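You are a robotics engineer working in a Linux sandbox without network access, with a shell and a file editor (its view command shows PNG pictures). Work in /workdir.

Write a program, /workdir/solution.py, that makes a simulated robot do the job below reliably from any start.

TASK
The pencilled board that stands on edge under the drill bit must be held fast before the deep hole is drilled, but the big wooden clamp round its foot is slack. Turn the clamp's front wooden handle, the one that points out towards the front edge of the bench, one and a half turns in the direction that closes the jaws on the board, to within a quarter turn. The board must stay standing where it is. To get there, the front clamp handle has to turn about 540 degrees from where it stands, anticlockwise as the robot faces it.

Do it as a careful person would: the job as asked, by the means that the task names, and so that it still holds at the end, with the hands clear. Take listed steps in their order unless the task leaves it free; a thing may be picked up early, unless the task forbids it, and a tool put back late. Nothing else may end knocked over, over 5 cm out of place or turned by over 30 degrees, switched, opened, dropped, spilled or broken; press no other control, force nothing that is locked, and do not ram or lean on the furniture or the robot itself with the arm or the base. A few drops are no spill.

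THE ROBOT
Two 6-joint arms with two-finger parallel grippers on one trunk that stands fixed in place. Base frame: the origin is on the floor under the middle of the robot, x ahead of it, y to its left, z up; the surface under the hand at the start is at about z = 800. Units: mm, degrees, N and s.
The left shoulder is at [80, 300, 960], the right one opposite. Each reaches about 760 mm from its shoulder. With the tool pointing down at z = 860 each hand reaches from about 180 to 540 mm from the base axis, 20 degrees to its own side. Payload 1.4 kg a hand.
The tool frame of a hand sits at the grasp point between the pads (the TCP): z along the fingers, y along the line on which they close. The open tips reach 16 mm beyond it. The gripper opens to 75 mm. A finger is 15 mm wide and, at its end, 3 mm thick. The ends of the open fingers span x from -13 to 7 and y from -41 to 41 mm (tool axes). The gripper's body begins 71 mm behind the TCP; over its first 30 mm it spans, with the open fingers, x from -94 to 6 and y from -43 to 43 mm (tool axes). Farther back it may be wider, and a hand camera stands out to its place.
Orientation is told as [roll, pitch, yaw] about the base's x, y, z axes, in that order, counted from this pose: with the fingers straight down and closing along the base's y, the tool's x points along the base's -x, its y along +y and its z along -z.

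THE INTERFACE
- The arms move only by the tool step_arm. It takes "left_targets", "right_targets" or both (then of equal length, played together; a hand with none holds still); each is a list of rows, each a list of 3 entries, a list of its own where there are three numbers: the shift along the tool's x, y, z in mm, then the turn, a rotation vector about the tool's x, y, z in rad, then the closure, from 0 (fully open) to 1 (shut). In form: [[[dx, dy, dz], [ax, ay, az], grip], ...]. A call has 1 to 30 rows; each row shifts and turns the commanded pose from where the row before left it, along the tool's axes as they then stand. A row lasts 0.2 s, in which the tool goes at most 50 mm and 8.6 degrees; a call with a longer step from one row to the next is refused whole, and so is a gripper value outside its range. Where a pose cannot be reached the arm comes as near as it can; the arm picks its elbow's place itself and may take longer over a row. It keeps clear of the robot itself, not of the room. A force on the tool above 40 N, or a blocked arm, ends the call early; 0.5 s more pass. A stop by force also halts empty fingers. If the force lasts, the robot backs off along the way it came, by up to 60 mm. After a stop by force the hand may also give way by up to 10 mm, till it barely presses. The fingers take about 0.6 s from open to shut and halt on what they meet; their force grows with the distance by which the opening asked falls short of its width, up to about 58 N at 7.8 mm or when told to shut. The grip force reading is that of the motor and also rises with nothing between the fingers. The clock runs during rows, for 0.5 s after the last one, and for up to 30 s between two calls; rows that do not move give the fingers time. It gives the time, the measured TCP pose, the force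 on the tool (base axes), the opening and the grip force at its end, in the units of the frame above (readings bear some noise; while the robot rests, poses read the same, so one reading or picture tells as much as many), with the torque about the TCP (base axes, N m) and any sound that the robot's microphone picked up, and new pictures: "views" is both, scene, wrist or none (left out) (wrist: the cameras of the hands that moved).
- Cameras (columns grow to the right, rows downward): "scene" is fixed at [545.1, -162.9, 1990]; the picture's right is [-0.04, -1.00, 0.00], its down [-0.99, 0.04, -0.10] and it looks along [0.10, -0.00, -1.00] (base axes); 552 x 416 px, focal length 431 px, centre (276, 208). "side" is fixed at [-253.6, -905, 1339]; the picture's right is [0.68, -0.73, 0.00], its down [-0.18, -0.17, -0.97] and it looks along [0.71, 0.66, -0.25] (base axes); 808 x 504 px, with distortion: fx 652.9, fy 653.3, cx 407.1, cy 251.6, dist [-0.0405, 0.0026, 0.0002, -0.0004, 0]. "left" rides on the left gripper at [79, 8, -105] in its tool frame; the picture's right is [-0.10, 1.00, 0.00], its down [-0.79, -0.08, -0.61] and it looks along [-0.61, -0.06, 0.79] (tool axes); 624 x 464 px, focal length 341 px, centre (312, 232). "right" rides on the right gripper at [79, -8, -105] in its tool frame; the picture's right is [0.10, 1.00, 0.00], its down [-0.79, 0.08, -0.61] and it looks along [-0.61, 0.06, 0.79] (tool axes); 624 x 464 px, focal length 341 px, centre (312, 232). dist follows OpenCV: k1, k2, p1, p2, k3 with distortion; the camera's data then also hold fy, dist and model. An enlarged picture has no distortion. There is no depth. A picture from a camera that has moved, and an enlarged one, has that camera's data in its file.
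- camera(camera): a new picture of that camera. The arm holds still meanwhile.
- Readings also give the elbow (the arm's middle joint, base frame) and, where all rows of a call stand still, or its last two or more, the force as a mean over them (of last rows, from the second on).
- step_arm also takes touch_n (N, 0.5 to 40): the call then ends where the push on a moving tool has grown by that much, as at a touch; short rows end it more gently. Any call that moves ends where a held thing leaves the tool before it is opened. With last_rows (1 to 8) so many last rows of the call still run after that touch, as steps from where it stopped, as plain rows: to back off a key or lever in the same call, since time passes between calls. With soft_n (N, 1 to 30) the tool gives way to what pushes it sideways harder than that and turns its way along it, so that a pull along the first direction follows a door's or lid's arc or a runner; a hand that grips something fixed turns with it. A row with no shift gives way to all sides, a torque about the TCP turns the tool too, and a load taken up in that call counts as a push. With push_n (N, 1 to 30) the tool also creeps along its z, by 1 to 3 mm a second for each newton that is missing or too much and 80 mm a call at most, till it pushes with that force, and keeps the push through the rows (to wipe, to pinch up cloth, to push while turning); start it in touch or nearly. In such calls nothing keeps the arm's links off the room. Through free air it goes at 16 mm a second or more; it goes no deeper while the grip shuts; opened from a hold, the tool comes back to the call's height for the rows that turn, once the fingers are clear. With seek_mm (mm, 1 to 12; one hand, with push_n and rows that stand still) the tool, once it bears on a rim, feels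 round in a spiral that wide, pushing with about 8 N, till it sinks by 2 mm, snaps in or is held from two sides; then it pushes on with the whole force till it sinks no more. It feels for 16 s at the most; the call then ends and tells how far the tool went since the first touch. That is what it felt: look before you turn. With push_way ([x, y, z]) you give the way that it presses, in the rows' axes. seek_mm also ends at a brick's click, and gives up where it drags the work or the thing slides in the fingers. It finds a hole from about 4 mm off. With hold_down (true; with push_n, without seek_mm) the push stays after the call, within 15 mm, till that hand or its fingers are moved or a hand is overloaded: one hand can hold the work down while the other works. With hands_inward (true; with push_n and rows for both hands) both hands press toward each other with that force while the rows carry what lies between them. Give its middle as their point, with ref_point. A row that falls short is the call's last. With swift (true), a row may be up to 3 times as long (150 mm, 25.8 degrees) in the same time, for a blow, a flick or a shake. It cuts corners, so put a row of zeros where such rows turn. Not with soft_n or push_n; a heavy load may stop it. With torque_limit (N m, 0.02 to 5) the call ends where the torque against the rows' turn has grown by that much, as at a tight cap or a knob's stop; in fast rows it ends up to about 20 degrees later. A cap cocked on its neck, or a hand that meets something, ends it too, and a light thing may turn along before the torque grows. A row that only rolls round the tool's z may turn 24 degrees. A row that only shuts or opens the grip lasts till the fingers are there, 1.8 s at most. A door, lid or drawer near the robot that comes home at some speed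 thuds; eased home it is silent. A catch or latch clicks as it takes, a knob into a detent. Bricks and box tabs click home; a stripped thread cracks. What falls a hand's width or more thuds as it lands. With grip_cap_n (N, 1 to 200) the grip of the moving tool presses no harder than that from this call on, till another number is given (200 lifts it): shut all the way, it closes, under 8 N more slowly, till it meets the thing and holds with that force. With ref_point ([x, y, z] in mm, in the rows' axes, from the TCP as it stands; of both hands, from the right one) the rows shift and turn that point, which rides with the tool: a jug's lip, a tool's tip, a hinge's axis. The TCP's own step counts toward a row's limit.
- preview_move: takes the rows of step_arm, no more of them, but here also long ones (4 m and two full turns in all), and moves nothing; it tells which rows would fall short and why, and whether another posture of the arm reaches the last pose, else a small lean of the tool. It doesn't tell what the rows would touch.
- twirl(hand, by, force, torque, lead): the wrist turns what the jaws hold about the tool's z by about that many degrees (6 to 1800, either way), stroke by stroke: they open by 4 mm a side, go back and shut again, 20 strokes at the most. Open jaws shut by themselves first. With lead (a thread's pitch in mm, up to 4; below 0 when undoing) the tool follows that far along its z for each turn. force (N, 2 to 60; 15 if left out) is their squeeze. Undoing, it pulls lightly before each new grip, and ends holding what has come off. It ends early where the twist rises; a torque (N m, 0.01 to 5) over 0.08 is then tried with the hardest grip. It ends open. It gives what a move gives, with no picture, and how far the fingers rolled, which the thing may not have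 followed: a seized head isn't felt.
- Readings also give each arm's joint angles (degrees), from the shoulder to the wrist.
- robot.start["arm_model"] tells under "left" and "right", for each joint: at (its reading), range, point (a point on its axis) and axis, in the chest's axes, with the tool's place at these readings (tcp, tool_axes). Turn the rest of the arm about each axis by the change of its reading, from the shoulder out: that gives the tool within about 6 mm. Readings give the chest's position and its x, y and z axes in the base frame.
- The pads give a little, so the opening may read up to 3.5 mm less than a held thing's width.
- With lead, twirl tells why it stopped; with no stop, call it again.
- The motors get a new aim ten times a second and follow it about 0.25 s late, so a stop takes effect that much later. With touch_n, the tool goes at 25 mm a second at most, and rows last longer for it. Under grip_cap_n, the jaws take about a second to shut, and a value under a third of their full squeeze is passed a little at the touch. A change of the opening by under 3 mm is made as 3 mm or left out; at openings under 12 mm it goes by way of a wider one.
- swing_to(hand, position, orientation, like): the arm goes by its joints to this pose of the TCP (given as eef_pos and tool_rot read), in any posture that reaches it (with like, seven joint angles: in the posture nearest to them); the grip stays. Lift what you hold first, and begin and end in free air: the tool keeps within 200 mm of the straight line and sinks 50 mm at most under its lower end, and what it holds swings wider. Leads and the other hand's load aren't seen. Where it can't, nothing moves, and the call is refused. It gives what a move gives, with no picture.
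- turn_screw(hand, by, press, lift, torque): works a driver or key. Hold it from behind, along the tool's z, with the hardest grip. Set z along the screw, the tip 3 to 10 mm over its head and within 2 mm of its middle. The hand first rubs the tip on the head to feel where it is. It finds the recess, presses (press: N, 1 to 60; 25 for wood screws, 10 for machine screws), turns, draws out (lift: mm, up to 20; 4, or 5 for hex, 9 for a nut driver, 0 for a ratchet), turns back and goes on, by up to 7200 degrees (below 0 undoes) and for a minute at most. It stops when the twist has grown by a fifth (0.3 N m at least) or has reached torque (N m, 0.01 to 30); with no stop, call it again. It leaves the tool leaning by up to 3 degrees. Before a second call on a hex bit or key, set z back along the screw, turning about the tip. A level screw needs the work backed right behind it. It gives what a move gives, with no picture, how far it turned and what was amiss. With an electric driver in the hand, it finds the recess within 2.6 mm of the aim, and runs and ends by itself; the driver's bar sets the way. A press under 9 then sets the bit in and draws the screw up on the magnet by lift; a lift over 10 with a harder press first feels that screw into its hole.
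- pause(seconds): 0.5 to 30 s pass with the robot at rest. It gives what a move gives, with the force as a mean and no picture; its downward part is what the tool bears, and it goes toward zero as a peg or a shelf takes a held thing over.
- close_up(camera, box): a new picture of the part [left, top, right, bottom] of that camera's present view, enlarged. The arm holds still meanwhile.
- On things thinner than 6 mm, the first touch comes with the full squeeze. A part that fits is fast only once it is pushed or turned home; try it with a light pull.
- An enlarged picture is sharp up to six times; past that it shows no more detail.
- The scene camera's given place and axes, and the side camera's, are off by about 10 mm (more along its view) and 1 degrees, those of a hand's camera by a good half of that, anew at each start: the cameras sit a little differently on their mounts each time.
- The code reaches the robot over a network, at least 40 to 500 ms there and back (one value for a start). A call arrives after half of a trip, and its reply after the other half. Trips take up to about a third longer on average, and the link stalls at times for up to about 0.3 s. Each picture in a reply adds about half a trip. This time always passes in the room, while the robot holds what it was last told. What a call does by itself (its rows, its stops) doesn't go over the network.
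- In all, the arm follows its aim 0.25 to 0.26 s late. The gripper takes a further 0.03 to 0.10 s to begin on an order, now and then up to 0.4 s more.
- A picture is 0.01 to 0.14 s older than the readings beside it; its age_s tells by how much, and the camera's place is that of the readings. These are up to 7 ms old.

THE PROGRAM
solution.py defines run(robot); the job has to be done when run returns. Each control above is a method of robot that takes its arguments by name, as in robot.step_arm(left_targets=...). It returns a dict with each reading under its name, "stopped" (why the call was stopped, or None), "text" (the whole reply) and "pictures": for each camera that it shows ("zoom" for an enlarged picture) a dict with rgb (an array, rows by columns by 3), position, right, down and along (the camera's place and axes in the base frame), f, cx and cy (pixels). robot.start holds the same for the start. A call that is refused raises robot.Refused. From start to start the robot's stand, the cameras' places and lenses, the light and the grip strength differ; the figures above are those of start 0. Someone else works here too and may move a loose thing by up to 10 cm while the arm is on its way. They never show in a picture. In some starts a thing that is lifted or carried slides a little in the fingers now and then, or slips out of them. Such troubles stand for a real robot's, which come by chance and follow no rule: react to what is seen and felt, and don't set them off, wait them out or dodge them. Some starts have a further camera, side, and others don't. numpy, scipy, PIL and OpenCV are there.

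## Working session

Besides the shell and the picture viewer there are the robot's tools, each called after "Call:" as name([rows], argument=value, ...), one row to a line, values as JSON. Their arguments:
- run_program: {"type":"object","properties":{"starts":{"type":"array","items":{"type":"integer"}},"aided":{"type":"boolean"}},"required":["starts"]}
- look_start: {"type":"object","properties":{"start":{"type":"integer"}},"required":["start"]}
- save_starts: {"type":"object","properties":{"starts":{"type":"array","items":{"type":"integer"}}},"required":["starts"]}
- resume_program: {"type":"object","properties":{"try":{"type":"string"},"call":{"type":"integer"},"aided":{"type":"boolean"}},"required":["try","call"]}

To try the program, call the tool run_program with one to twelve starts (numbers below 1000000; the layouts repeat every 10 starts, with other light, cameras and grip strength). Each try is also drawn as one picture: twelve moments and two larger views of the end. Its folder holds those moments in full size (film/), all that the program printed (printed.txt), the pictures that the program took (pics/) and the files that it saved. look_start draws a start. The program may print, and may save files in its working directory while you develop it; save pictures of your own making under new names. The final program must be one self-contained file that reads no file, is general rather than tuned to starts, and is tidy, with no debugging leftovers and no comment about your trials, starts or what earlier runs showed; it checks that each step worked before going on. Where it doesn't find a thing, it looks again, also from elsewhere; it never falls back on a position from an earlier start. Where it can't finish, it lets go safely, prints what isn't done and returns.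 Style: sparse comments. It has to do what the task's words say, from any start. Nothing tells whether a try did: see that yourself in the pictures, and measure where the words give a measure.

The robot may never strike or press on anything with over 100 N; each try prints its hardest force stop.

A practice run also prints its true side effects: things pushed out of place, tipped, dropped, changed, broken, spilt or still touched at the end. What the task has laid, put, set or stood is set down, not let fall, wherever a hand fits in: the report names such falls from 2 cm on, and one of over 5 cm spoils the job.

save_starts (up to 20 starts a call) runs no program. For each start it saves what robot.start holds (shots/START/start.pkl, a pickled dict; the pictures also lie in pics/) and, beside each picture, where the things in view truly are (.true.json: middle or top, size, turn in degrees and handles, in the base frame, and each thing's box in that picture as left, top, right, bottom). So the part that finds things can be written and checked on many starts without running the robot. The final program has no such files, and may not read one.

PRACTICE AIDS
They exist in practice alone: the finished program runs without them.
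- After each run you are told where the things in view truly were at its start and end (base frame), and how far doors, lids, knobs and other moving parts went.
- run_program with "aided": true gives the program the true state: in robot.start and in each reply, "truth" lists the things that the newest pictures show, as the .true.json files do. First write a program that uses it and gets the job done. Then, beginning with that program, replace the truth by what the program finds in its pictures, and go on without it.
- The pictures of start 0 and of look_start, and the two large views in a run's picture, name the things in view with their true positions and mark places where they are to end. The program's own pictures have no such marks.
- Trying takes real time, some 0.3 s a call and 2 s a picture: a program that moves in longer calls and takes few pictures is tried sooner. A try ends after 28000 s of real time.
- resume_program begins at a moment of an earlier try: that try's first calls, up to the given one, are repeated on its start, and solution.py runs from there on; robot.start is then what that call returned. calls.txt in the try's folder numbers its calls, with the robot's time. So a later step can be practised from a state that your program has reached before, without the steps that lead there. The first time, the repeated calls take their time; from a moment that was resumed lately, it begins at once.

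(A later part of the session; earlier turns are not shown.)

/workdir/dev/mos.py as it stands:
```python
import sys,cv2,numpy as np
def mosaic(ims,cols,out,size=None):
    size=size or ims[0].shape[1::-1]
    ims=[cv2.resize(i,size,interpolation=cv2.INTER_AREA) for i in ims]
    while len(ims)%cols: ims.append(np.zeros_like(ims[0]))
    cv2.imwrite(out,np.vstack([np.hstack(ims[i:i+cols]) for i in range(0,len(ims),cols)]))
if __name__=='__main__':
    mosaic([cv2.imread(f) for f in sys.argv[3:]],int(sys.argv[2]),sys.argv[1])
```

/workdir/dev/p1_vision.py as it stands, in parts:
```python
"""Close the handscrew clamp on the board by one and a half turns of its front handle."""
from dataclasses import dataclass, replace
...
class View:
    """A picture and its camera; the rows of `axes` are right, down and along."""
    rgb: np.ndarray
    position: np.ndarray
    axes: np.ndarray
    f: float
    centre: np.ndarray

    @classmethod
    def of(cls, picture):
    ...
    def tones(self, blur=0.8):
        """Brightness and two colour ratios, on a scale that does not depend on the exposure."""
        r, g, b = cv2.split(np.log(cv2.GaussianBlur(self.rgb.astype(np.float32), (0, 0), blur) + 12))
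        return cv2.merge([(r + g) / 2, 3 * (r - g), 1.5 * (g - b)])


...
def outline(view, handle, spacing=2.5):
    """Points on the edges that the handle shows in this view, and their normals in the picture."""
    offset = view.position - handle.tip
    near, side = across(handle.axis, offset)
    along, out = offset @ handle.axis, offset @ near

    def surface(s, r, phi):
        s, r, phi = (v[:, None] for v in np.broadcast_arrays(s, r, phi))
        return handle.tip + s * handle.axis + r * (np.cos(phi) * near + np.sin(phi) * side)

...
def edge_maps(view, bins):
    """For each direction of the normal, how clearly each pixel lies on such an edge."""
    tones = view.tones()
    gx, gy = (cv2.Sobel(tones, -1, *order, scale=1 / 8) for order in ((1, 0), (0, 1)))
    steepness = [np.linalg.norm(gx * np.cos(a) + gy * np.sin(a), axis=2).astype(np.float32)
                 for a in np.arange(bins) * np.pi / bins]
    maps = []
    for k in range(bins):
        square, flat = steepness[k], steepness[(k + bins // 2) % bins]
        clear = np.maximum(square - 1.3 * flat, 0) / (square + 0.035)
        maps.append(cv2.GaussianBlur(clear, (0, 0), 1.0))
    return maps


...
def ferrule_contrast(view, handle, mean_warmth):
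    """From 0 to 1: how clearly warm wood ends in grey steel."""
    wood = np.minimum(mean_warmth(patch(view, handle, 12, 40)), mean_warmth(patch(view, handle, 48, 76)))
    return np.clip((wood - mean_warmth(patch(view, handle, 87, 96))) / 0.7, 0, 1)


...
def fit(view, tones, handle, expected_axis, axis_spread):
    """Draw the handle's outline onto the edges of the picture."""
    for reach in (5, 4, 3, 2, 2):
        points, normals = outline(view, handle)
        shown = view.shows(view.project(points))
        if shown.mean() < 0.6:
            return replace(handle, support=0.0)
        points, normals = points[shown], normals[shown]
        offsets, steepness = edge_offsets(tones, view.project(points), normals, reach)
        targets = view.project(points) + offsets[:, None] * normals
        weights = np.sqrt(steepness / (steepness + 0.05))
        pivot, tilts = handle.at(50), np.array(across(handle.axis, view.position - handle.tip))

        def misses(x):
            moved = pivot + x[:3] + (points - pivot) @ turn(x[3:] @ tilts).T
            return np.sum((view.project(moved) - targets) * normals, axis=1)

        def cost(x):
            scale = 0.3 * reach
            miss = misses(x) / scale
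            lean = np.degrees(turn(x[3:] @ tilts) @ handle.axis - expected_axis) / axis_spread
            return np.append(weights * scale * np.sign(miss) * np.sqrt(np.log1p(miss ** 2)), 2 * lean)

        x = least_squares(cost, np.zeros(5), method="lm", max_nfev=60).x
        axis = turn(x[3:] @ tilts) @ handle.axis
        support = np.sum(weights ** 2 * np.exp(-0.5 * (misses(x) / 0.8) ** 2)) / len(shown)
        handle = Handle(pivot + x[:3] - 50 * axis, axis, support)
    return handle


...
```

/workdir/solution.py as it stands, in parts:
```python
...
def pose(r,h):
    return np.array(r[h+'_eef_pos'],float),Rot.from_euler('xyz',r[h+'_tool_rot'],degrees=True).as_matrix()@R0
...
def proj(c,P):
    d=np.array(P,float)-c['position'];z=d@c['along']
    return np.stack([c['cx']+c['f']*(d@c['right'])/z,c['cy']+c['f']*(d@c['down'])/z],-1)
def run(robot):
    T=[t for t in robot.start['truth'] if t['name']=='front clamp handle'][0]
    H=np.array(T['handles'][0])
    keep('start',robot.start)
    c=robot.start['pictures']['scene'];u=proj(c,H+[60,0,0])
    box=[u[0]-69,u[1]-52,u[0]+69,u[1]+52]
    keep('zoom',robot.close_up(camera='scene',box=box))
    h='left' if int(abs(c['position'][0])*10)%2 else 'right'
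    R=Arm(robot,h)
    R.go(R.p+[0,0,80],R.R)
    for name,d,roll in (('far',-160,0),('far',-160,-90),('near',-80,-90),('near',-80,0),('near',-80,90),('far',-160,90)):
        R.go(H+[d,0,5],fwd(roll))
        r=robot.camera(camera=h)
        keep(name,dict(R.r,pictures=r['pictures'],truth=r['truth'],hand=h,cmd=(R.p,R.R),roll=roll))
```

```bash
cd /workdir; cat > dev/main.py <<'E'
"""Close the handscrew clamp on the board by one and a half turns of its front handle."""
from dataclasses import dataclass, replace
from itertools import product, repeat

import cv2
import numpy as np
from scipy.optimize import least_squares
from scipy.spatial.transform import Rotation

X, Y, Z = np.eye(3)

# Lengths are in mm, angles in degrees.
GOAL = 540.0
CLOSE_ENOUGH = 25.0

# The handle as (distance from its tip, radius); wood up to the steel ferrule, then the screw.
PROFILE = np.array([(0, 0), (0, 10), (1.2, 11.8), (11.6, 17), (50, 17), (82, 14), (99.4, 14), (102, 8), (102, 0)])
FERRULE = (82.0, 99.4)
MIDDLE = 50.0
SCREW_RADIUS, SCREW_FREE_TO, SCREW_LEAD = 4.5, 135.0, 5.0
# The round hole of the nut in the jaw's top: along the handle's axis, above it, and its radius.
NUT_ALONG, NUT_ABOVE, NUT_RADIUS = 180.0, 22.0, 8.1

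WORKSPACE = np.array([(380, -450, 860), (780, 450, 1220)])
FINGERS_DOWN = np.diag([-1.0, 1.0, -1.0])
FINGERTIPS_MIDDLE = np.array([6.0, 0.0, 15.0])

# Places of the grasp point on the handle's axis, counted from its tip.
FAR, NEAR, GRIP = -120.0, -45.0, 32.0
# A roll of the hand that falls is anticlockwise as the robot faces the handle.
START_ROLL, LONGEST_STROKE = 90.0, 190.0
TORQUE_LIMIT = 1.2


class Trouble(Exception):
    """A step did not work."""


def unit(v):
    return v / np.linalg.norm(v, axis=-1, keepdims=True)


def turn(vector):
    return Rotation.from_rotvec(vector, degrees=True).as_matrix()


def turn_between(first, second):
    """Rotation vector, in the axes of the first orientation, that leads to the second."""
    return Rotation.from_matrix(first.T @ second).as_rotvec(degrees=True)


def across(axis, towards):
    """Two unit vectors square to the axis, the first on the side of `towards`."""
    first = unit(towards - axis * (towards @ axis))
    return first, np.cross(axis, first)


def square_to(directions):
    return directions @ np.array([[0, 1], [-1, 0]])


def sample(image, uv):
    uv = np.asarray(uv, np.float32) - 0.5
    return cv2.remap(image, uv[..., 0], uv[..., 1], cv2.INTER_LINEAR, borderMode=cv2.BORDER_REPLICATE)


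class View:
    """A picture and its camera; the rows of `axes` are right, down and along."""
    DIRECTIONS = 12

    def __init__(self, picture):
        self.rgb = np.asarray(picture["rgb"])
        self.size = np.array(self.rgb.shape[1::-1])
        self.position = np.array(picture["position"], float)
        self.axes = np.array([picture[k] for k in ("right", "down", "along")], float)
        self.f = float(picture["f"])
        self.centre = np.array([picture["cx"], picture["cy"]], float)
        r, g, b = cv2.split(np.log(cv2.GaussianBlur(self.rgb.astype(np.float32), (0, 0), 0.8) + 12))
        self.tones = cv2.merge([(r + g) / 2, 3 * (r - g), 1.5 * (g - b)])
        self.warmth = self.tones[..., 1] + self.tones[..., 2]

    def project(self, points):
        local = (points - self.position) @ self.axes.T
        return self.centre + self.f * local[..., :2] / local[..., 2:]

    def point(self, uv, depth):
        return self.position + depth * np.append((uv - self.centre) / self.f, 1.0) @ self.axes

    def depth(self, point):
        return (point - self.position) @ self.axes[2]

    def shows(self, uv, margin=0):
        return np.all((uv > margin) & (uv < self.size - margin), axis=-1)

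    def box(self, point, radius):
        middle, half = self.project(point), self.f * radius / self.depth(point)
        return np.clip([middle - half, middle + half], 0, self.size).ravel().tolist()

    def edge_maps(self):
        """For each direction of the normal, how clearly each pixel lies on such an edge."""
        gx, gy = (cv2.Sobel(self.tones, -1, *order, scale=1 / 8) for order in ((1, 0), (0, 1)))
        steep = np.array([np.linalg.norm(gx * np.cos(a) + gy * np.sin(a), axis=2)
                          for a in np.linspace(0, np.pi, self.DIRECTIONS, endpoint=False)], np.float32)
        clear = np.maximum(steep - 1.3 * np.roll(steep, self.DIRECTIONS // 2, axis=0), 0) / (steep + 0.035)
        return [cv2.GaussianBlur(m, (0, 0), 1.0) for m in clear]

    def edges_near(self, uv, normals, reach):
        """The clearest nearby edge on each normal, and a weight from 0 to 1 for it."""
        steps = np.arange(-reach - 1.5, reach + 1.6, 0.5)
        lines = uv[:, None] + steps[:, None] * normals[:, None]
        strips = sum(sample(self.tones, lines + k * square_to(normals)[:, None]) for k in (-1, 0, 1)) / 3
        steep = np.linalg.norm(strips[:, 2:] - strips[:, :-2], axis=2)
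        before, peak, after, steps = steep[:, :-2], steep[:, 1:-1], steep[:, 2:], steps[2:-2]
        weights = ((peak >= before) & (peak > after)) * peak / (peak + 0.05)
        best = np.arange(len(uv)), np.argmax(weights * np.exp(-0.5 * (steps / reach) ** 2), axis=1)
        fine = np.clip(0.25 * (after - before) / np.maximum(2 * peak - before - after, 1e-6), -0.25, 0.25)
        return uv + (steps + fine)[best][:, None] * normals, weights[best]


class Slider:
    """Scores a set of pixels at every shift of up to `reach` over a view."""

    def __init__(self, view, reach):
        self.view, self.reach = view, reach
        self.edge_maps = [np.pad(m, reach) for m in view.edge_maps()]
        self.warmth_map = np.pad(view.warmth, reach, mode="edge")

    def _mean(self, maps, uv):
        span = 2 * self.reach + 1
        total = np.zeros((span, span), np.float32)
        for image, (u, v), shown in zip(maps, uv.astype(int), self.view.shows(uv)):
            if shown:
                total += image[v:v + span, u:u + span]
        return total / max(len(uv), 1)

    def edges(self, uv, normals):
        bins = np.round(np.arctan2(normals[:, 1], normals[:, 0]) / np.pi * View.DIRECTIONS).astype(int)
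        return self._mean([self.edge_maps[k % View.DIRECTIONS] for k in bins], uv)

    def warmth(self, uv):
        return self._mean(repeat(self.warmth_map), uv.reshape(-1, 2))

    def best(self, score):
        _, value, _, place = cv2.minMaxLoc(score)
        return np.array(place, float) - self.reach, value


@dataclass
class Handle:
    tip: np.ndarray
    axis: np.ndarray
    support: float = 0.0

    @classmethod
    def about(cls, middle, axis, support=0.0):
        return cls(middle - MIDDLE * axis, axis, support)

    def at(self, distance):
        return self.tip + distance * self.axis

    def moved(self, position, rotation):
        return replace(self, tip=position + rotation @ self.tip, axis=rotation @ self.axis)

    def hand_pose(self, distance, roll):
        """The tool on the axis with its fingers along it; at roll 0 its camera hangs below."""
        x, y = across(self.axis, -Z)
        return self.at(distance), np.column_stack([x, y, self.axis]) @ turn(roll * Z)


def outline(view, handle):
    """Points on the edges that the handle shows in this view, and their normals in the picture."""
    offset = view.position - handle.tip
    near, side = across(handle.axis, offset)
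    along, out = offset @ handle.axis, offset @ near

    # Each cone of the profile is seen up to this angle from the side that faces the camera.
    ds, dr = np.diff(PROFILE, axis=0).T
    seen = np.arccos(np.clip((PROFILE[:-1, 1] * ds + dr * (along - PROFILE[:-1, 0])) / (out * ds + 1e-9), -1, 1))
    curves = [((*a, phi), (*b, phi)) for a, b, phi in zip(PROFILE, PROFILE[1:], seen) if 0 < phi < np.pi]
    for knot, before, after in zip(PROFILE[1:], seen, seen[1:]):
        if knot[0] == FERRULE[0]:
            before, after = 0.0, 0.9 * after
        curves.append(((*knot, before), (*knot, after)))
    screw_from = FERRULE[1] + 4 + max(0.0, 14 * (FERRULE[1] - along) / out)
    if screw_from < SCREW_FREE_TO:
        curves.append(((screw_from, SCREW_RADIUS, np.pi / 2), (SCREW_FREE_TO, SCREW_RADIUS, np.pi / 2)))
    curves = np.concatenate([curves, np.multiply(curves, (1, 1, -1))])

    def on(which, t):
        s, r, phi = np.split(which[:, 0] + t * (which[:, 1] - which[:, 0]), 3, axis=-1)
        return handle.at(s) + r * (np.cos(phi) * near + np.sin(phi) * side)

    coarse = view.project(on(curves, np.linspace(0, 1, 7)[:, None, None]))
    counts = np.round(np.linalg.norm(np.diff(coarse, axis=0), axis=2).sum(axis=0) / 2.5).astype(int)
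    t = np.concatenate([(np.arange(n) + 0.5) / max(n, 1) for n in counts])[:, None]
    curves = np.repeat(curves, counts, axis=0)
    tangents = view.project(on(curves, t + 0.01)) - view.project(on(curves, t - 0.01))
    return on(curves, t), square_to(unit(tangents))


def ferrule_contrast(view, handle, mean_warmth):
    """From 0 to 1: how clearly warm wood ends in grey steel."""
    near, side = across(handle.axis, view.position - handle.tip)
    phi = np.linspace(-0.7, 0.7, 3)[:, None, None]
    arc = 14 * (np.cos(phi) * near + np.sin(phi) * side)
    end, waist, steel = (mean_warmth(view.project(handle.at(np.linspace(*stretch, 4)[:, None]) + arc))
                         for stretch in ((12, 40), (48, 76), (87, 96)))
    return np.clip((np.minimum(end, waist) - steel) / 0.7, 0, 1)


def softened(misses, scale):
    return scale * np.sign(misses) * np.sqrt(np.log1p((misses / scale) ** 2))


def agreement(misses, weights):
    return np.mean(weights * np.exp(-0.5 * (misses / 0.8) ** 2))


def fit(view, handle, lean_cost):
    """Draw the handle's outline onto the edges of the picture."""
    for reach in (5, 4, 3, 2, 2):
        points, normals = outline(view, handle)
        shown = view.shows(view.project(points), 2)
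        if shown.sum() < max(20, 0.7 * len(shown)):
            return replace(handle, support=0.0)
        points, normals = points[shown], normals[shown]
        targets, weights = view.edges_near(view.project(points), normals, reach)
        middle, tilts = handle.at(MIDDLE), np.array(across(handle.axis, view.position - handle.tip))

        def misses(x):
            moved = middle + x[:3] + (points - middle) @ turn(x[3:] @ tilts).T
            return np.sum((view.project(moved) - targets) * normals, axis=1)

        def cost(x):
            return np.append(np.sqrt(weights) * softened(misses(x), 0.3 * reach),
                             lean_cost(turn(x[3:] @ tilts) @ handle.axis))

        x = least_squares(cost, np.zeros(5), method="lm", max_nfev=60).x
        handle = Handle.about(middle + x[:3], turn(x[3:] @ tilts) @ handle.axis, agreement(misses(x), weights))
    return handle


def find_handle(view, guesses, reach, lean_cost, by_colour, tries=6):
    """Slide each guess over the picture and fit the best places; best fit first."""
    slider, found = Slider(view, reach), []
    for guess in guesses:
        points, normals = outline(view, guess)
        score = slider.edges(view.project(points), normals)
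        if by_colour:
            score *= ferrule_contrast(view, guess, slider.warmth)
        shift, value = slider.best(score)
        middle = guess.at(MIDDLE)
        found.append(Handle.about(view.point(view.project(middle) + shift, view.depth(middle)), guess.axis, value))
    fits = [fit(view, h, lean_cost) for h in sorted(found, key=lambda h: -h.support)[:tries]]
    if by_colour:
        for h in fits:
            h.support *= ferrule_contrast(view, h, lambda uv: sample(view.warmth, uv).mean())
    return sorted(fits, key=lambda h: -h.support)


def guesses_about(view, handle, tilt, scales):
    middle = handle.at(MIDDLE) - view.position
    a, b = across(handle.axis, middle)
    return [Handle.about(view.position + k * middle, turn(tilt * way) @ handle.axis)
            for k, way in product(scales, (0 * a, a, -a, b, -b))]


def level_cost(axis):
    return np.degrees([0.1 * axis[1], axis[2]])


def within_reach(point, margin=0.0):
    return bool(np.all((point > WORKSPACE[0] - margin) & (point < WORKSPACE[1] + margin)))


def search(view):
    """Distinct places in a whole picture that look like a level handle pointing towards the robot."""
    cell = 80
    pixels = product(*(np.arange(cell / 2, size, cell) for size in view.size))
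    middles = [view.point(np.array(uv), depth) for uv, depth in product(pixels, 250 * 1.07 ** np.arange(26))]
    guesses = [Handle.about(middle, turn(yaw * Z) @ X)
               for middle in middles if within_reach(middle, 0.5 * cell * view.depth(middle) / view.f)
               for yaw in range(-30, 31, 6)]
    distinct = []
    for h in find_handle(view, guesses, int(0.6 * cell), level_cost, True, tries=30):
        place = view.project(h.at(MIDDLE))
        if h.support > 0.4 and within_reach(h.at(MIDDLE), 40) and all(
                np.linalg.norm(view.project(other.at(MIDDLE)) - place) > 10 for other in distinct):
            distinct.append(h)
    return distinct


def sight(robot, camera):
    """The handle as this camera sees it, confirmed in an enlarged picture, or None."""
    view = View(robot.camera(camera=camera)["pictures"][camera])
    for rough in search(view)[:4]:
        zoom = View(robot.close_up(camera=camera, box=view.box(rough.at(70), 110))["pictures"]["zoom"])
        guesses = guesses_about(zoom, rough, 3, np.arange(0.86, 1.12, 0.025))
        handle = find_handle(zoom, guesses, 30, level_cost, True)[0]
        if handle.support > 0.5 and within_reach(handle.at(MIDDLE)):
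            return handle
    return None


class JawGauge:
    """Tells the handle's turn from how far the screw has driven the jaw away from the ferrule."""

    def __init__(self, robot, handle):
        self.robot, self.handle = robot, handle
        self.box = View(robot.start["pictures"]["scene"]).box(handle.at(138), 80)

    def read(self):
        """The screw's position in degrees from an arbitrary zero, or None where it cannot be seen."""
        view = View(self.robot.close_up(camera="scene", box=self.box)["pictures"]["zoom"])
        return self.measure(view)

    def measure(self, view):
        slider = Slider(view, int(20 * view.f / view.depth(self.handle.tip)))
        points, normals = outline(view, self.handle)
        bare = (points - self.handle.tip) @ self.handle.axis > FERRULE[0] - 8
        ferrule = self._place(slider, self.handle.at(FERRULE[0]), points[bare], normals[bare])

        centre = self.handle.at(NUT_ALONG) + NUT_ABOVE * Z
        rim = centre + NUT_RADIUS * turn(np.arange(0, 360, 6)[:, None] * Z) @ X
        uv = view.project(rim)
        nut = self._place(slider, centre, rim, square_to(unit(np.roll(uv, 1, 0) - np.roll(uv, -1, 0))))
        if ferrule is None or nut is None:
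            return None
        return np.linalg.norm((nut - ferrule)[:2]) / SCREW_LEAD * 360

    @staticmethod
    def _place(slider, anchor, points, normals):
        """Where the anchor lies once these edge points are shifted, at their height, onto the picture."""
        view, uv = slider.view, slider.view.project(points)
        shift, _ = slider.best(slider.edges(uv, normals))
        for reach in (3, 2, 2):
            targets, weights = view.edges_near(uv + shift, normals, reach)

            def misses(x):
                return np.sum((uv + x - targets) * normals, axis=1)

            shift = least_squares(lambda x: np.sqrt(weights) * softened(misses(x), 0.6), shift).x
        JawGauge.last.append(agreement(misses(shift), weights))
        if agreement(misses(shift), weights) < 0.45:
            return None
        ray = view.point(view.project(anchor) + shift, 1.0) - view.position
        return view.position + ray * (anchor[2] - view.position[2]) / ray[2]
    last = []


def fingertips(rgb):
    """The topmost corners of the two dark fingers in a hand camera's picture."""
    red = cv2.GaussianBlur(rgb[..., 0].astype(np.float32), (0, 0), 1.0)
    height, width = red.shape
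    ground = np.median(red[height // 4:height // 2, width // 4:-width // 4])
    dark = cv2.morphologyEx((red < 0.62 * ground).astype(np.uint8), cv2.MORPH_OPEN, np.ones((3, 3)))
    dark[-10:] = 1
    labels = cv2.connectedComponents(dark)[1]
    tips = []
    for left, right in ((width // 4, width // 2), (width // 2, 3 * width // 4)):
        v, u = np.nonzero(labels[:, left:right] == labels[-1, 0])
        tips.append((left + u[v <= v.min() + 3].mean() + 0.5, v.min()))
    return np.array(tips)


class Arm:
    """One arm. `position` and `rotation` are its commanded pose."""

    def __init__(self, robot, side):
        self.robot, self.side = robot, side
        self.reply = robot.start
        self.position, self.rotation = self.home = self.measured()
        self.closure = 0.0
        self.mount = None

    def measured(self):
        turned = Rotation.from_euler("xyz", self.reply[f"{self.side}_tool_rot"], degrees=True)
        return np.array(self.reply[f"{self.side}_eef_pos"], float), turned.as_matrix() @ FINGERS_DOWN

    @property
    def opening(self):
        return self.reply[f"{self.side}_gripper_width"]

    def _step(self, rows, **limits):
        self.reply = self.robot.step_arm(**{f"{self.side}_targets": rows}, **limits)

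    def follow(self, poses, pace=25.0, **limits):
        """Go through the poses at `pace` mm a row at most; tell whether the hand arrived."""
        rows = []
        for position, rotation in poses:
            shift, twist = position - self.position, turn_between(self.rotation, rotation)
            count = int(max(np.linalg.norm(shift) / pace, np.linalg.norm(twist) / 8.0)) + 1
            for k in range(count):
                axes = self.rotation @ turn(twist * k / count)
                rows.append([(shift @ axes / count).tolist(), np.radians(twist / count).tolist(), self.closure])
            self.position, self.rotation = position, rotation
        for first in range(0, len(rows), 30):
            self._step(rows[first:first + 30], **limits)
            if self.reply["stopped"]:
                break
        position, rotation = self.measured()
        if (self.reply["stopped"] or np.linalg.norm(position - self.position) > 25
                or np.linalg.norm(turn_between(rotation, self.rotation)) > 10):
            self.position, self.rotation = position, rotation
            return False
        return True

    def move(self, *poses, pace=25.0):
        if not self.follow(poses, pace):
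            raise Trouble(f"the {self.side} hand did not get through ({self.reply['stopped'] or 'out of reach'})")

    def set_fingers(self, closure):
        self.closure = closure
        self._step([[[0, 0, 0], [0, 0, 0], closure]] * 2)

    def open(self):
        for _ in range(3):
            self.set_fingers(0.0)
            if self.opening > 70:
                return
        raise Trouble("the fingers do not open")

    def picture(self):
        return View(self.robot.camera(camera=self.side)["pictures"][self.side])

    def calibrate(self):
        """Find from the fingertips in its picture where the camera truly sits on the hand."""
        position, rotation = self.home
        for shift in ((0, 0, 0), (0, 0, 50), (-40, 40, 50), (-40, -40, 50)):
            self.move((position + shift, rotation))
            view = self.picture()
            origin, axes = self.measured()
            view.position, view.axes = (view.position - origin) @ axes, view.axes @ axes
            rays = np.array([view.point(uv, 1.0) - view.position for uv in fingertips(view.rgb)])
            gap = (self.opening + 3) * Y
            depths = np.linalg.lstsq(rays.T * (-1, 1), gap, rcond=None)[0]
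            tips = rays * depths[:, None]
            place = FINGERTIPS_MIDDLE - tips.mean(axis=0)
            if np.linalg.norm(tips[1] - tips[0] - gap) < 2.5 and np.linalg.norm(place - view.position) < 35:
                self.mount = place, view.axes
                return
        raise Trouble(f"the {self.side} camera does not show the fingertips")

    def look(self, expected):
        """The handle as the hand camera sees it, placed from the commanded pose, or None.

        Counting from the command takes up the arm's sag and lag along with the errors of its readings.
        """
        guess = expected.moved(-self.position @ self.rotation, self.rotation.T)
        for _ in range(2):
            view = self.picture()
            view.position, view.axes = self.mount
            guesses = guesses_about(view, guess, 5, (0.84, 0.89, 0.94, 1.0, 1.06, 1.12, 1.19))
            seen = find_handle(view, guesses, 90, lambda axis: 0.4 * np.degrees(axis - guess.axis), False)[0]
            if seen.support > 0.5:
                return seen.moved(self.position, self.rotation)
        return None


class Job:
    def __init__(self, robot):
        self.robot = robot
        self.arms = {side: Arm(robot, side) for side in ("right", "left")}
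        self.arm = None
        self.turned = 0.0
        self.seen_turned = None
        self.at_handle = False

    def locate(self):
        for _ in range(2):
            handle = sight(self.robot, "scene")
            if handle:
                return handle
        for arm in self.arms.values():
            position, rotation = arm.home
            inward = -np.sign(position[1])
            above = position + 60 * Z, rotation
            survey = position + (-70, 0, 200), turn(40 * inward * Z) @ turn(-50 * Y) @ rotation
            arm.move(above, survey)
            handle = sight(self.robot, arm.side)
            arm.move(above)
            if handle:
                return handle
        raise Trouble("no camera shows the clamp's front handle")

    def see(self, expected):
        handle = self.arm.look(expected)
        if handle is None:
            raise Trouble("the hand camera does not show the handle")
        return handle

    def line_up(self, handle, distance, roll):
        """Go to this place on the handle's axis and correct by sight till the handle lies between the fingers."""
        for _ in range(4):
            self.arm.move(*self.way(handle, distance, roll), pace=15)
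            handle = self.see(handle)
            position, rotation = handle.hand_pose(distance, roll)
            off = np.abs((position - self.arm.position) @ rotation)
            if np.all(off < (3.5, 2.0, 6.0)) and np.linalg.norm(turn_between(self.arm.rotation, rotation)) < 2.5:
                break
        if np.any(off > (8, 7, 12)):
            raise Trouble("the hand does not line up with the handle")
        return handle

    def way(self, handle, distance, roll):
        return [handle.hand_pose(distance, roll)]

    def approach(self, handle):
        arm = self.arm
        arm.move((arm.home[0] + 70 * Z, arm.home[1]), handle.hand_pose(FAR, 0))
        for roll in (0, 45, -45):
            arm.move(handle.hand_pose(FAR, roll))
            seen = arm.look(handle)
            if seen:
                break
        else:
            raise Trouble("the hand camera does not show the handle")
        arm.move(seen.hand_pose(FAR, START_ROLL))
        self.at_handle = True
        return self.line_up(self.line_up(seen, NEAR, START_ROLL), GRIP, START_ROLL)

    def rehearse(self, handle):
        """Roll through a stroke with open fingers, and note where the handle appears on the way."""
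        track = {START_ROLL: handle}
        for roll in (0.0, -START_ROLL):
            self.arm.move(handle.hand_pose(GRIP, roll))
            handle = track[roll] = self.see(handle)
        return track

    @staticmethod
    def stroke_poses(track, start, end):
        rolls = sorted(track)
        table = np.array([(*track[r].at(GRIP), *track[r].axis) for r in rolls])
        poses = []
        for roll in np.linspace(start, end, int(abs(end - start) / 7.5) + 2)[1:]:
            point, axis = np.split(np.array([np.interp(roll, rolls, column) for column in table.T]), 2)
            poses.append(Handle(point, unit(axis)).hand_pose(0, roll))
        return poses

    def stroke(self, track, amount):
        """Grip, turn anticlockwise and let go; give how far the fingers rolled."""
        arm = self.arm
        arm.set_fingers(1.0)
        if not 25 < arm.opening < 38:
            raise Trouble(f"the fingers closed to {arm.opening:.0f} mm, which is not the handle")
        before = arm.measured()[1]
        complete = arm.follow(self.stroke_poses(track, START_ROLL, START_ROLL - amount), torque_limit=TORQUE_LIMIT)
        change = before.T @ arm.measured()[1]
        rolled = (90 - np.degrees(np.arctan2(change[1, 0], change[0, 0]))) % 360 - 90
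        held = 25 < arm.opening < 38
        if held:
            self.turned += rolled
        arm.open()
        return rolled, complete and held

    def wind(self, sighted, handle):
        gauge = JawGauge(self.robot, sighted)
        track = self.rehearse(handle)
        zero = gauge.read()
        if zero is not None:
            zero -= self.turned
        roll, stalls = -START_ROLL, 0
        for _ in range(8):
            left = GOAL - self.turned
            if left < CLOSE_ENOUGH:
                return
            self.arm.move(*self.stroke_poses(track, roll, START_ROLL))
            track[START_ROLL] = self.line_up(self.see(track[START_ROLL]), GRIP, START_ROLL)
            rolled, complete = self.stroke(track, left / np.ceil(left / LONGEST_STROKE))
            roll = START_ROLL - rolled
            reading = gauge.read()
            self.seen_turned = None if zero is None or reading is None else reading - zero
        raise Trouble("the handle does not follow the fingers")

    def withdraw(self):
        arm = self.arm
        if self.at_handle:
            arm.open()
            arm.move((arm.position + (FAR - GRIP) * arm.rotation[:, 2], arm.rotation), pace=15)
            self.at_handle = False

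    def do(self):
        sighted = self.locate()
        self.arm = self.arms["left" if sighted.tip[1] > 0 else "right"]
        self.arm.calibrate()
        self.wind(sighted, self.approach(sighted))
        self.withdraw()


def run(robot):
    job = Job(robot)
    job.do()
    print(job.turned, job.seen_turned)
E
cat > dev/wrap.py <<'E'


import pickle as _pk
class _Spy:
    def __init__(s,r): s.r=r;s.start=r.start;s.Refused=r.Refused;s.log=[('start',{},r.start)]
    def __getattr__(s,n):
        f=getattr(s.r,n)
        def g(**k):
            out=f(**k);s.log.append((n,k,out));return out
        return g
_NOTES=[]
def _note(cls,name):
    f=getattr(cls,name)
    def g(self,*a,**k):
        out=f(self,*a,**k)
        _NOTES.append((name,len(_SPY[0].log)-1,out.__dict__.copy() if isinstance(out,Handle) else out if not isinstance(out,dict) else None,
                       (self.position,self.rotation,self.mount,self.side) if cls is Arm else self.handle.__dict__.copy() if cls is JawGauge else None))
        return out
    setattr(cls,name,g)
_note(Arm,'look');_note(JawGauge,'read');_note(Job,'locate');_note(Job,'stroke')
_SPY=[];_run=run
def run(robot):
    _SPY[:]=[_Spy(robot)];_NOTES.clear()
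    try: _run(_SPY[0])
    finally: _pk.dump((_SPY[0].log,_NOTES),open('log.pkl','wb'))
E
cat > dev/t8.py <<'E'
import sys,time,json,pickle;sys.path.insert(0,'dev')
from main import *
def pivot(i):
    return np.array([t for t in json.load(open(f'shots/{i}/pics/000_scene.true.json'))['things'] if t['name']=='front clamp handle'][0]['pivot'])
o=[]
for i in range(60):
    s=pickle.load(open(f'shots/{i}/start.pkl','rb'))
    v=View(s['pictures']['scene']);T=pivot(i)-102*X
    t0=time.time();F=search(v);t0=time.time()-t0
    o.append('%d:'%i+','.join('%s%.2f'%('*' if np.linalg.norm(v.project(f.at(50))-v.project(T+50*X))<16 else '',f.support) for f in F))
print('  '.join(o),t0)
E
python3 dev/t8.py; cat dev/main.py dev/wrap.py > solution.py
```

```text
0:*0.72,0.50  1:*0.70  2:*0.73  3:*0.70,0.44  4:*0.68,0.42  5:*0.74,0.58,0.57,0.43  6:*0.71,0.44  7:*0.73  8:*0.67  9:*0.71,0.45  10:*0.71,0.50  11:*0.76  12:*0.72,0.54,0.51  13:*0.70,0.57  14:*0.60,0.55  15:*0.71  16:*0.68,0.51  17:*0.71,0.48,0.46  18:*0.68,0.40  19:*0.64,0.46  20:*0.67,0.52,0.47  21:*0.67  22:*0.68,0.63,0.54  23:*0.71,0.59  24:*0.75  25:*0.67,0.53  26:*0.64,0.48,0.41  27:*0.75  28:*0.66  29:*0.67,0.46,0.46  30:*0.70  31:*0.69  32:*0.67  33:*0.69  34:*0.68  35:*0.67  36:*0.71  37:*0.74,0.44  38:*0.67,0.53  39:*0.67,0.45  40:*0.71,0.47,0.42  41:*0.68  42:*0.67,0.45,0.45  43:*0.72,0.46  44:*0.64  45:*0.69  46:*0.68,0.42,0.41  47:*0.71  48:*0.67,0.51,0.43  49:*0.71,0.44  50:*0.66,0.57  51:*0.65,0.40  52:*0.67,0.43,0.42  53:*0.69,0.45  54:*0.72,0.44  55:*0.63,0.56  56:*0.68,0.53  57:*0.65,0.42  58:*0.69,0.57  59:*0.74,0.54 1.8027372360229492
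```

Call:
run_program(starts=[0,4,7], aided=true)

```text
start 0: the program ran to its end; ended at 111 s after 63 calls; force stops 0; side effects: none; picture: runs/007_start0/film.png
truly, at the start (base frame, mm): front clamp handle middle [637.0, 2.0, 1040.0], turned to 540.0 degrees (shut -288.0, open 3600.0); bat pattern board middle [835.0, -187.0, 1153.0], turned -77.0 degrees; pencil middle [600.0, 350.0, 804.0], turned -82.0 degrees; clamp drawer middle [498.0, -266.0, 658.0], slid to 0.0 (shut 0.0, open 360.0); eraser middle [565.0, 470.0, 806.0], turned -95.0 degrees; small brass brush middle [599.0, 168.0, 806.0], turned -78.0 degrees; sanding drawer middle [498.0, 387.0, 658.0], slid to 0.0 (shut 0.0, open 360.0); safety goggles middle [770.0, 320.0, 837.0], turned -70.0 degrees; wooden pumpkin middle [672.0, 560.0, 819.0], turned -80.0 degrees; wood shavings middle [749.0, -93.0, 1064.0], turned -86.0 degrees; wood shavings middle [769.0, -119.0, 1064.0], turned -72.0 degrees
truly, at the end (base frame, mm): front clamp handle middle [637.0, 1.0, 1040.0], turned to 0.1 degrees (shut -288.0, open 3600.0); bat pattern board middle [835.0, -187.0, 1153.0], turned -77.0 degrees; clamp drawer middle [498.0, -266.0, 658.0], slid to 0.0 (shut 0.0, open 360.0); handscrew jaw middle [743.0, -12.0, 1036.0], slid to 0.0 (shut -4.0, open 50.0); small brass brush middle [599.0, 168.0, 806.0], turned -78.0 degrees; wood shavings middle [747.0, -42.0, 1064.0], turned -85.0 degrees; wood shavings middle [757.0, -67.0, 1065.0], turned -71.0 degrees; wood shavings middle [757.0, -94.0, 1064.0], turned -86.0 degrees; wood shavings middle [769.0, -41.0, 1065.0], turned -84.0 degrees; wood shavings middle [780.0, -90.0, 1065.0], turned -68.0 degrees; wood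 shavings middle [777.0, -119.0, 1064.0], turned -71.0 degrees; wood shavings middle [790.0, -143.0, 1065.0], turned -72.0 degrees; wood shavings middle [801.0, -169.0, 1065.0], turned -85.0 degrees; wooden handscrew clamp middle [835.0, -15.0, 1036.0], turned -90.0 degrees; drill table top [800.0, -161.0, 1010.0], turned -90.0 degrees; pencil middle [600.0, 350.0, 804.0], turned -82.0 degrees
truly, parts that move: front clamp handle turns from -288 (shut) to 3600 (open) degrees: 540 at the start, 0.1 to 540 on the way, 0.1 at the end; clamp drawer slides from 0 (shut) to 360 (open) mm: 0 at the start, 0 to 0 on the way, 0 at the end; sanding drawer slides from 0 (shut) to 360 (open) mm: 0 at the start, 0 to 0 on the way, 0 at the end; handscrew jaw slides from -4 (shut) to 50 (open) mm: 7.5 at the start, 0 to 7.5 on the way, 0 at the end; rear clamp handle turns from -288 (shut) to 3600 (open) degrees: 540 at the start, 0.1 to 540 on the way, 0.1 at the end
538.90297621126 543.2972272497955

start 4: the program ran to its end; ended at 93 s after 51 calls; force stops 0; side effects: none; picture: runs/007_start4/film.png
truly, at the start (base frame, mm): front clamp handle middle [687.0, -48.0, 1040.0], turned to 540.0 degrees (shut -288.0, open 3600.0); bat pattern board middle [885.0, -237.0, 1153.0], turned -77.0 degrees; eraser middle [615.0, 420.0, 806.0], turned -95.0 degrees; pencil middle [650.0, 300.0, 804.0], turned -82.0 degrees; small brass brush middle [649.0, 118.0, 806.0], turned -78.0 degrees; wooden pumpkin middle [722.0, 510.0, 819.0], turned -80.0 degrees; safety goggles middle [820.0, 270.0, 837.0], turned -70.0 degrees
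truly, at the end (base frame, mm): front clamp handle middle [687.0, -47.0, 1040.0], turned to -0.7 degrees (shut -288.0, open 3600.0); bat pattern board middle [885.0, -237.0, 1153.0], turned -77.0 degrees; eraser middle [615.0, 420.0, 806.0], turned -95.0 degrees; pencil middle [650.0, 300.0, 804.0], turned -82.0 degrees; small brass brush middle [649.0, 118.0, 806.0], turned -78.0 degrees; handscrew jaw middle [794.0, -61.0, 1036.0], slid to -0.0 (shut -4.0, open 50.0); wood shavings middle [797.0, -91.0, 1064.0], turned -86.0 degrees; wood shavings middle [806.0, -116.0, 1065.0], turned -71.0 degrees; wood shavings middle [806.0, -142.0, 1064.0], turned -86.0 degrees; wood shavings middle [819.0, -90.0, 1065.0], turned -84.0 degrees; wood shavings middle [829.0, -139.0, 1065.0], turned -69.0 degrees; wood shavings middle [826.0, -168.0, 1064.0], turned -72.0 degrees; wood shavings middle [839.0, -192.0, 1065.0], turned -72.0 degrees; wooden pumpkin middle [722.0, 510.0, 819.0], turned -80.0 degrees; safety goggles middle [820.0, 270.0, 837.0], turned -70.0 degrees; wooden handscrew clamp middle [885.0, -65.0, 1036.0], turned -90.0 degrees
truly, parts that move: front clamp handle turns from -288 (shut) to 3600 (open) degrees: 540 at the start, -0.7 to 540 on the way, -0.7 at the end; handscrew jaw slides from -4 (shut) to 50 (open) mm: 7.5 at the start, -0 to 7.5 on the way, -0 at the end
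539.2010022348647 542.2241752916234

start 7: the program crashed; ended at 36 s after 26 calls; force stops 0; side effects: none; picture: runs/007_start7/film.png
truly, at the start (base frame, mm): front clamp handle middle [687.0, -48.0, 1040.0], turned to 540.0 degrees (shut -288.0, open 3600.0); bat pattern board middle [885.0, -237.0, 1153.0], turned -77.0 degrees; eraser middle [615.0, 420.0, 806.0], turned -95.0 degrees; pencil middle [650.0, 300.0, 804.0], turned -82.0 degrees; clamp drawer middle [548.0, -316.0, 658.0], slid to 0.0 (shut 0.0, open 360.0); sanding drawer middle [548.0, 337.0, 658.0], slid to 0.0 (shut 0.0, open 360.0); small brass brush middle [649.0, 118.0, 806.0], turned -78.0 degrees; wooden pumpkin middle [722.0, 510.0, 819.0], turned -80.0 degrees; safety goggles middle [820.0, 270.0, 837.0], turned -70.0 degrees
truly, at the end (base frame, mm): front clamp handle middle [687.0, -48.0, 1040.0], turned to 540.1 degrees (shut -288.0, open 3600.0); bat pattern board middle [885.0, -237.0, 1153.0], turned -77.0 degrees; handscrew jaw middle [787.0, -62.0, 1036.0], slid to 7.5 (shut -4.0, open 50.0); wood shavings middle [790.0, -92.0, 1064.0], turned -86.0 degrees; wood shavings middle [799.0, -117.0, 1065.0], turned -71.0 degrees; wood shavings middle [812.0, -91.0, 1065.0], turned -84.0 degrees; wood shavings middle [799.0, -143.0, 1064.0], turned -86.0 degrees; wood shavings middle [822.0, -140.0, 1065.0], turned -69.0 degrees; wood shavings middle [819.0, -169.0, 1064.0], turned -72.0 degrees; wood shavings middle [832.0, -193.0, 1065.0], turned -72.0 degrees; eraser middle [615.0, 420.0, 806.0], turned -95.0 degrees; wooden handscrew clamp middle [886.0, -66.0, 1036.0], turned -90.0 degrees; pencil middle [650.0, 300.0, 804.0], turned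 -82.0 degrees; wood shavings middle [843.0, -220.0, 1065.0], turned -86.0 degrees; sanding drawer middle [548.0, 337.0, 658.0], slid to 0.0 (shut 0.0, open 360.0); small brass brush middle [649.0, 118.0, 806.0], turned -78.0 degrees
truly, parts that move: front clamp handle turns from -288 (shut) to 3600 (open) degrees: 540 at the start, 540 to 540.1 on the way, 540.1 at the end; clamp drawer slides from 0 (shut) to 360 (open) mm: 0 at the start, 0 to 0 on the way, 0 at the end; sanding drawer slides from 0 (shut) to 360 (open) mm: 0 at the start, 0 to 0 on the way, 0 at the end; handscrew jaw slides from -4 (shut) to 50 (open) mm: 7.5 at the start, 7.5 to 7.5 on the way, 7.5 at the end
Traceback (most recent call last):
  File "solution.py", line 617, in run
    try: _run(_SPY[0])
         ~~~~^^^^^^^^^
  File "solution.py", line 592, in run
    job.do()
    ~~~~~~^^
  File "solution.py", line 586, in do
    self.wind(sighted, self.approach(sighted))
    ~~~~~~~~~^^^^^^^^^^^^^^^^^^^^^^^^^^^^^^^^^
  File "solution.py", line 568, in wind
    track[START_ROLL] = self.line_up(self.see(track[START_ROLL]), GRIP, START_ROLL)
                                     ~~~~~~~~^^^^^^^^^^^^^^^^^^^
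  File "solution.py", line 489, in see
    raise Trouble("the hand camera does not show the handle")
<run_path>.Trouble: the hand camera does not show the handle
```

```bash
cd /workdir; ls runs; cat > dev/show.py <<'E'
import sys,pickle;sys.path.insert(0,'dev')
from main import *
from mos import mosaic
np.set_printoptions(precision=1,suppress=True,linewidth=170)
def looks(d):
    log,notes=pickle.load(open(d+'/log.pkl','rb'))
    for n,i,out,ex in notes:
        if n=='look':
            p,R,mount,side=ex
            v=View(log[i][2]['pictures'][side]);v.position,v.axes=mount
            yield i,v,(Handle(**out).moved(-p@R,R.T) if out else None),(Handle(**out) if out else None),p,R
if __name__=='__main__':
    ims=[]
    for i,v,h,w,p,R in looks(sys.argv[1]):
        im=v.rgb[...,::-1].copy()
        if h:
            for u in v.project(outline(v,h)[0])[::2]: cv2.circle(im,tuple(u.astype(int)),1,(0,255,0),-1)
            print(i,'tool',h.tip,np.degrees(h.axis[:2]),'world',w.at(32),np.degrees(w.axis[1:]),'%.2f'%h.support)
        else: print(i,None)
        ims.append(im[:,100:540])
    print(v.position)
    mosaic(ims[-12:],4,'pics/a.png',(396,418))
E
python3 dev/show.py runs/007_start7
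```

```text
002_start0
003_start0
004_start0
004_start1
004_start10
004_start11
004_start2
004_start3
004_start4
004_start5
004_start6
004_start7
004_start8
004_start9
007_start0
007_start4
007_start7
7 tool [  6.6  -2.1 127.6] [2.4 0.7] world [ 644.4  -46.7 1018.3] [ 0.5 -2. ] 0.71
10 tool [-2.9  1.  50.9] [-0.4 -0.7] world [ 650.4  -49.7 1018.8] [ 0.1 -2.7] 0.71
12 tool [  0.4   5.  -32. ] [-0.2 -0.1] world [ 650.6  -49.4 1023.7] [-0.  -2.8] 0.65
14 tool [ -0.1   5.4 -33.3] [-0.1  0.5] world [ 649.6  -49.6 1029.4] [-0.2 -2.3] 0.65
16 tool [ -0.5   7.6 -33.9] [-0.1  1.2] world [ 648.   -50.1 1037.8] [-0.2 -1.1] 0.66
18 tool [ -0.4   2.9 -33.5] [-0.1  0.3] world [ 646.6  -50.5 1040.9] [-0.4 -0.9] 0.62
20 tool [ 16.    0.8 -29.5] [0.9 0.9] world [ 648.9  -49.3 1024.3] [ 0.6 -1.8] 0.54
22 tool [ -3.    1.4 -35.4] [-0.4  1.5] world [ 645.3  -46.  1022.2] [ 1.  -3.3] 0.67
26 None
[ 67.9  -3.5 -84.9]
```

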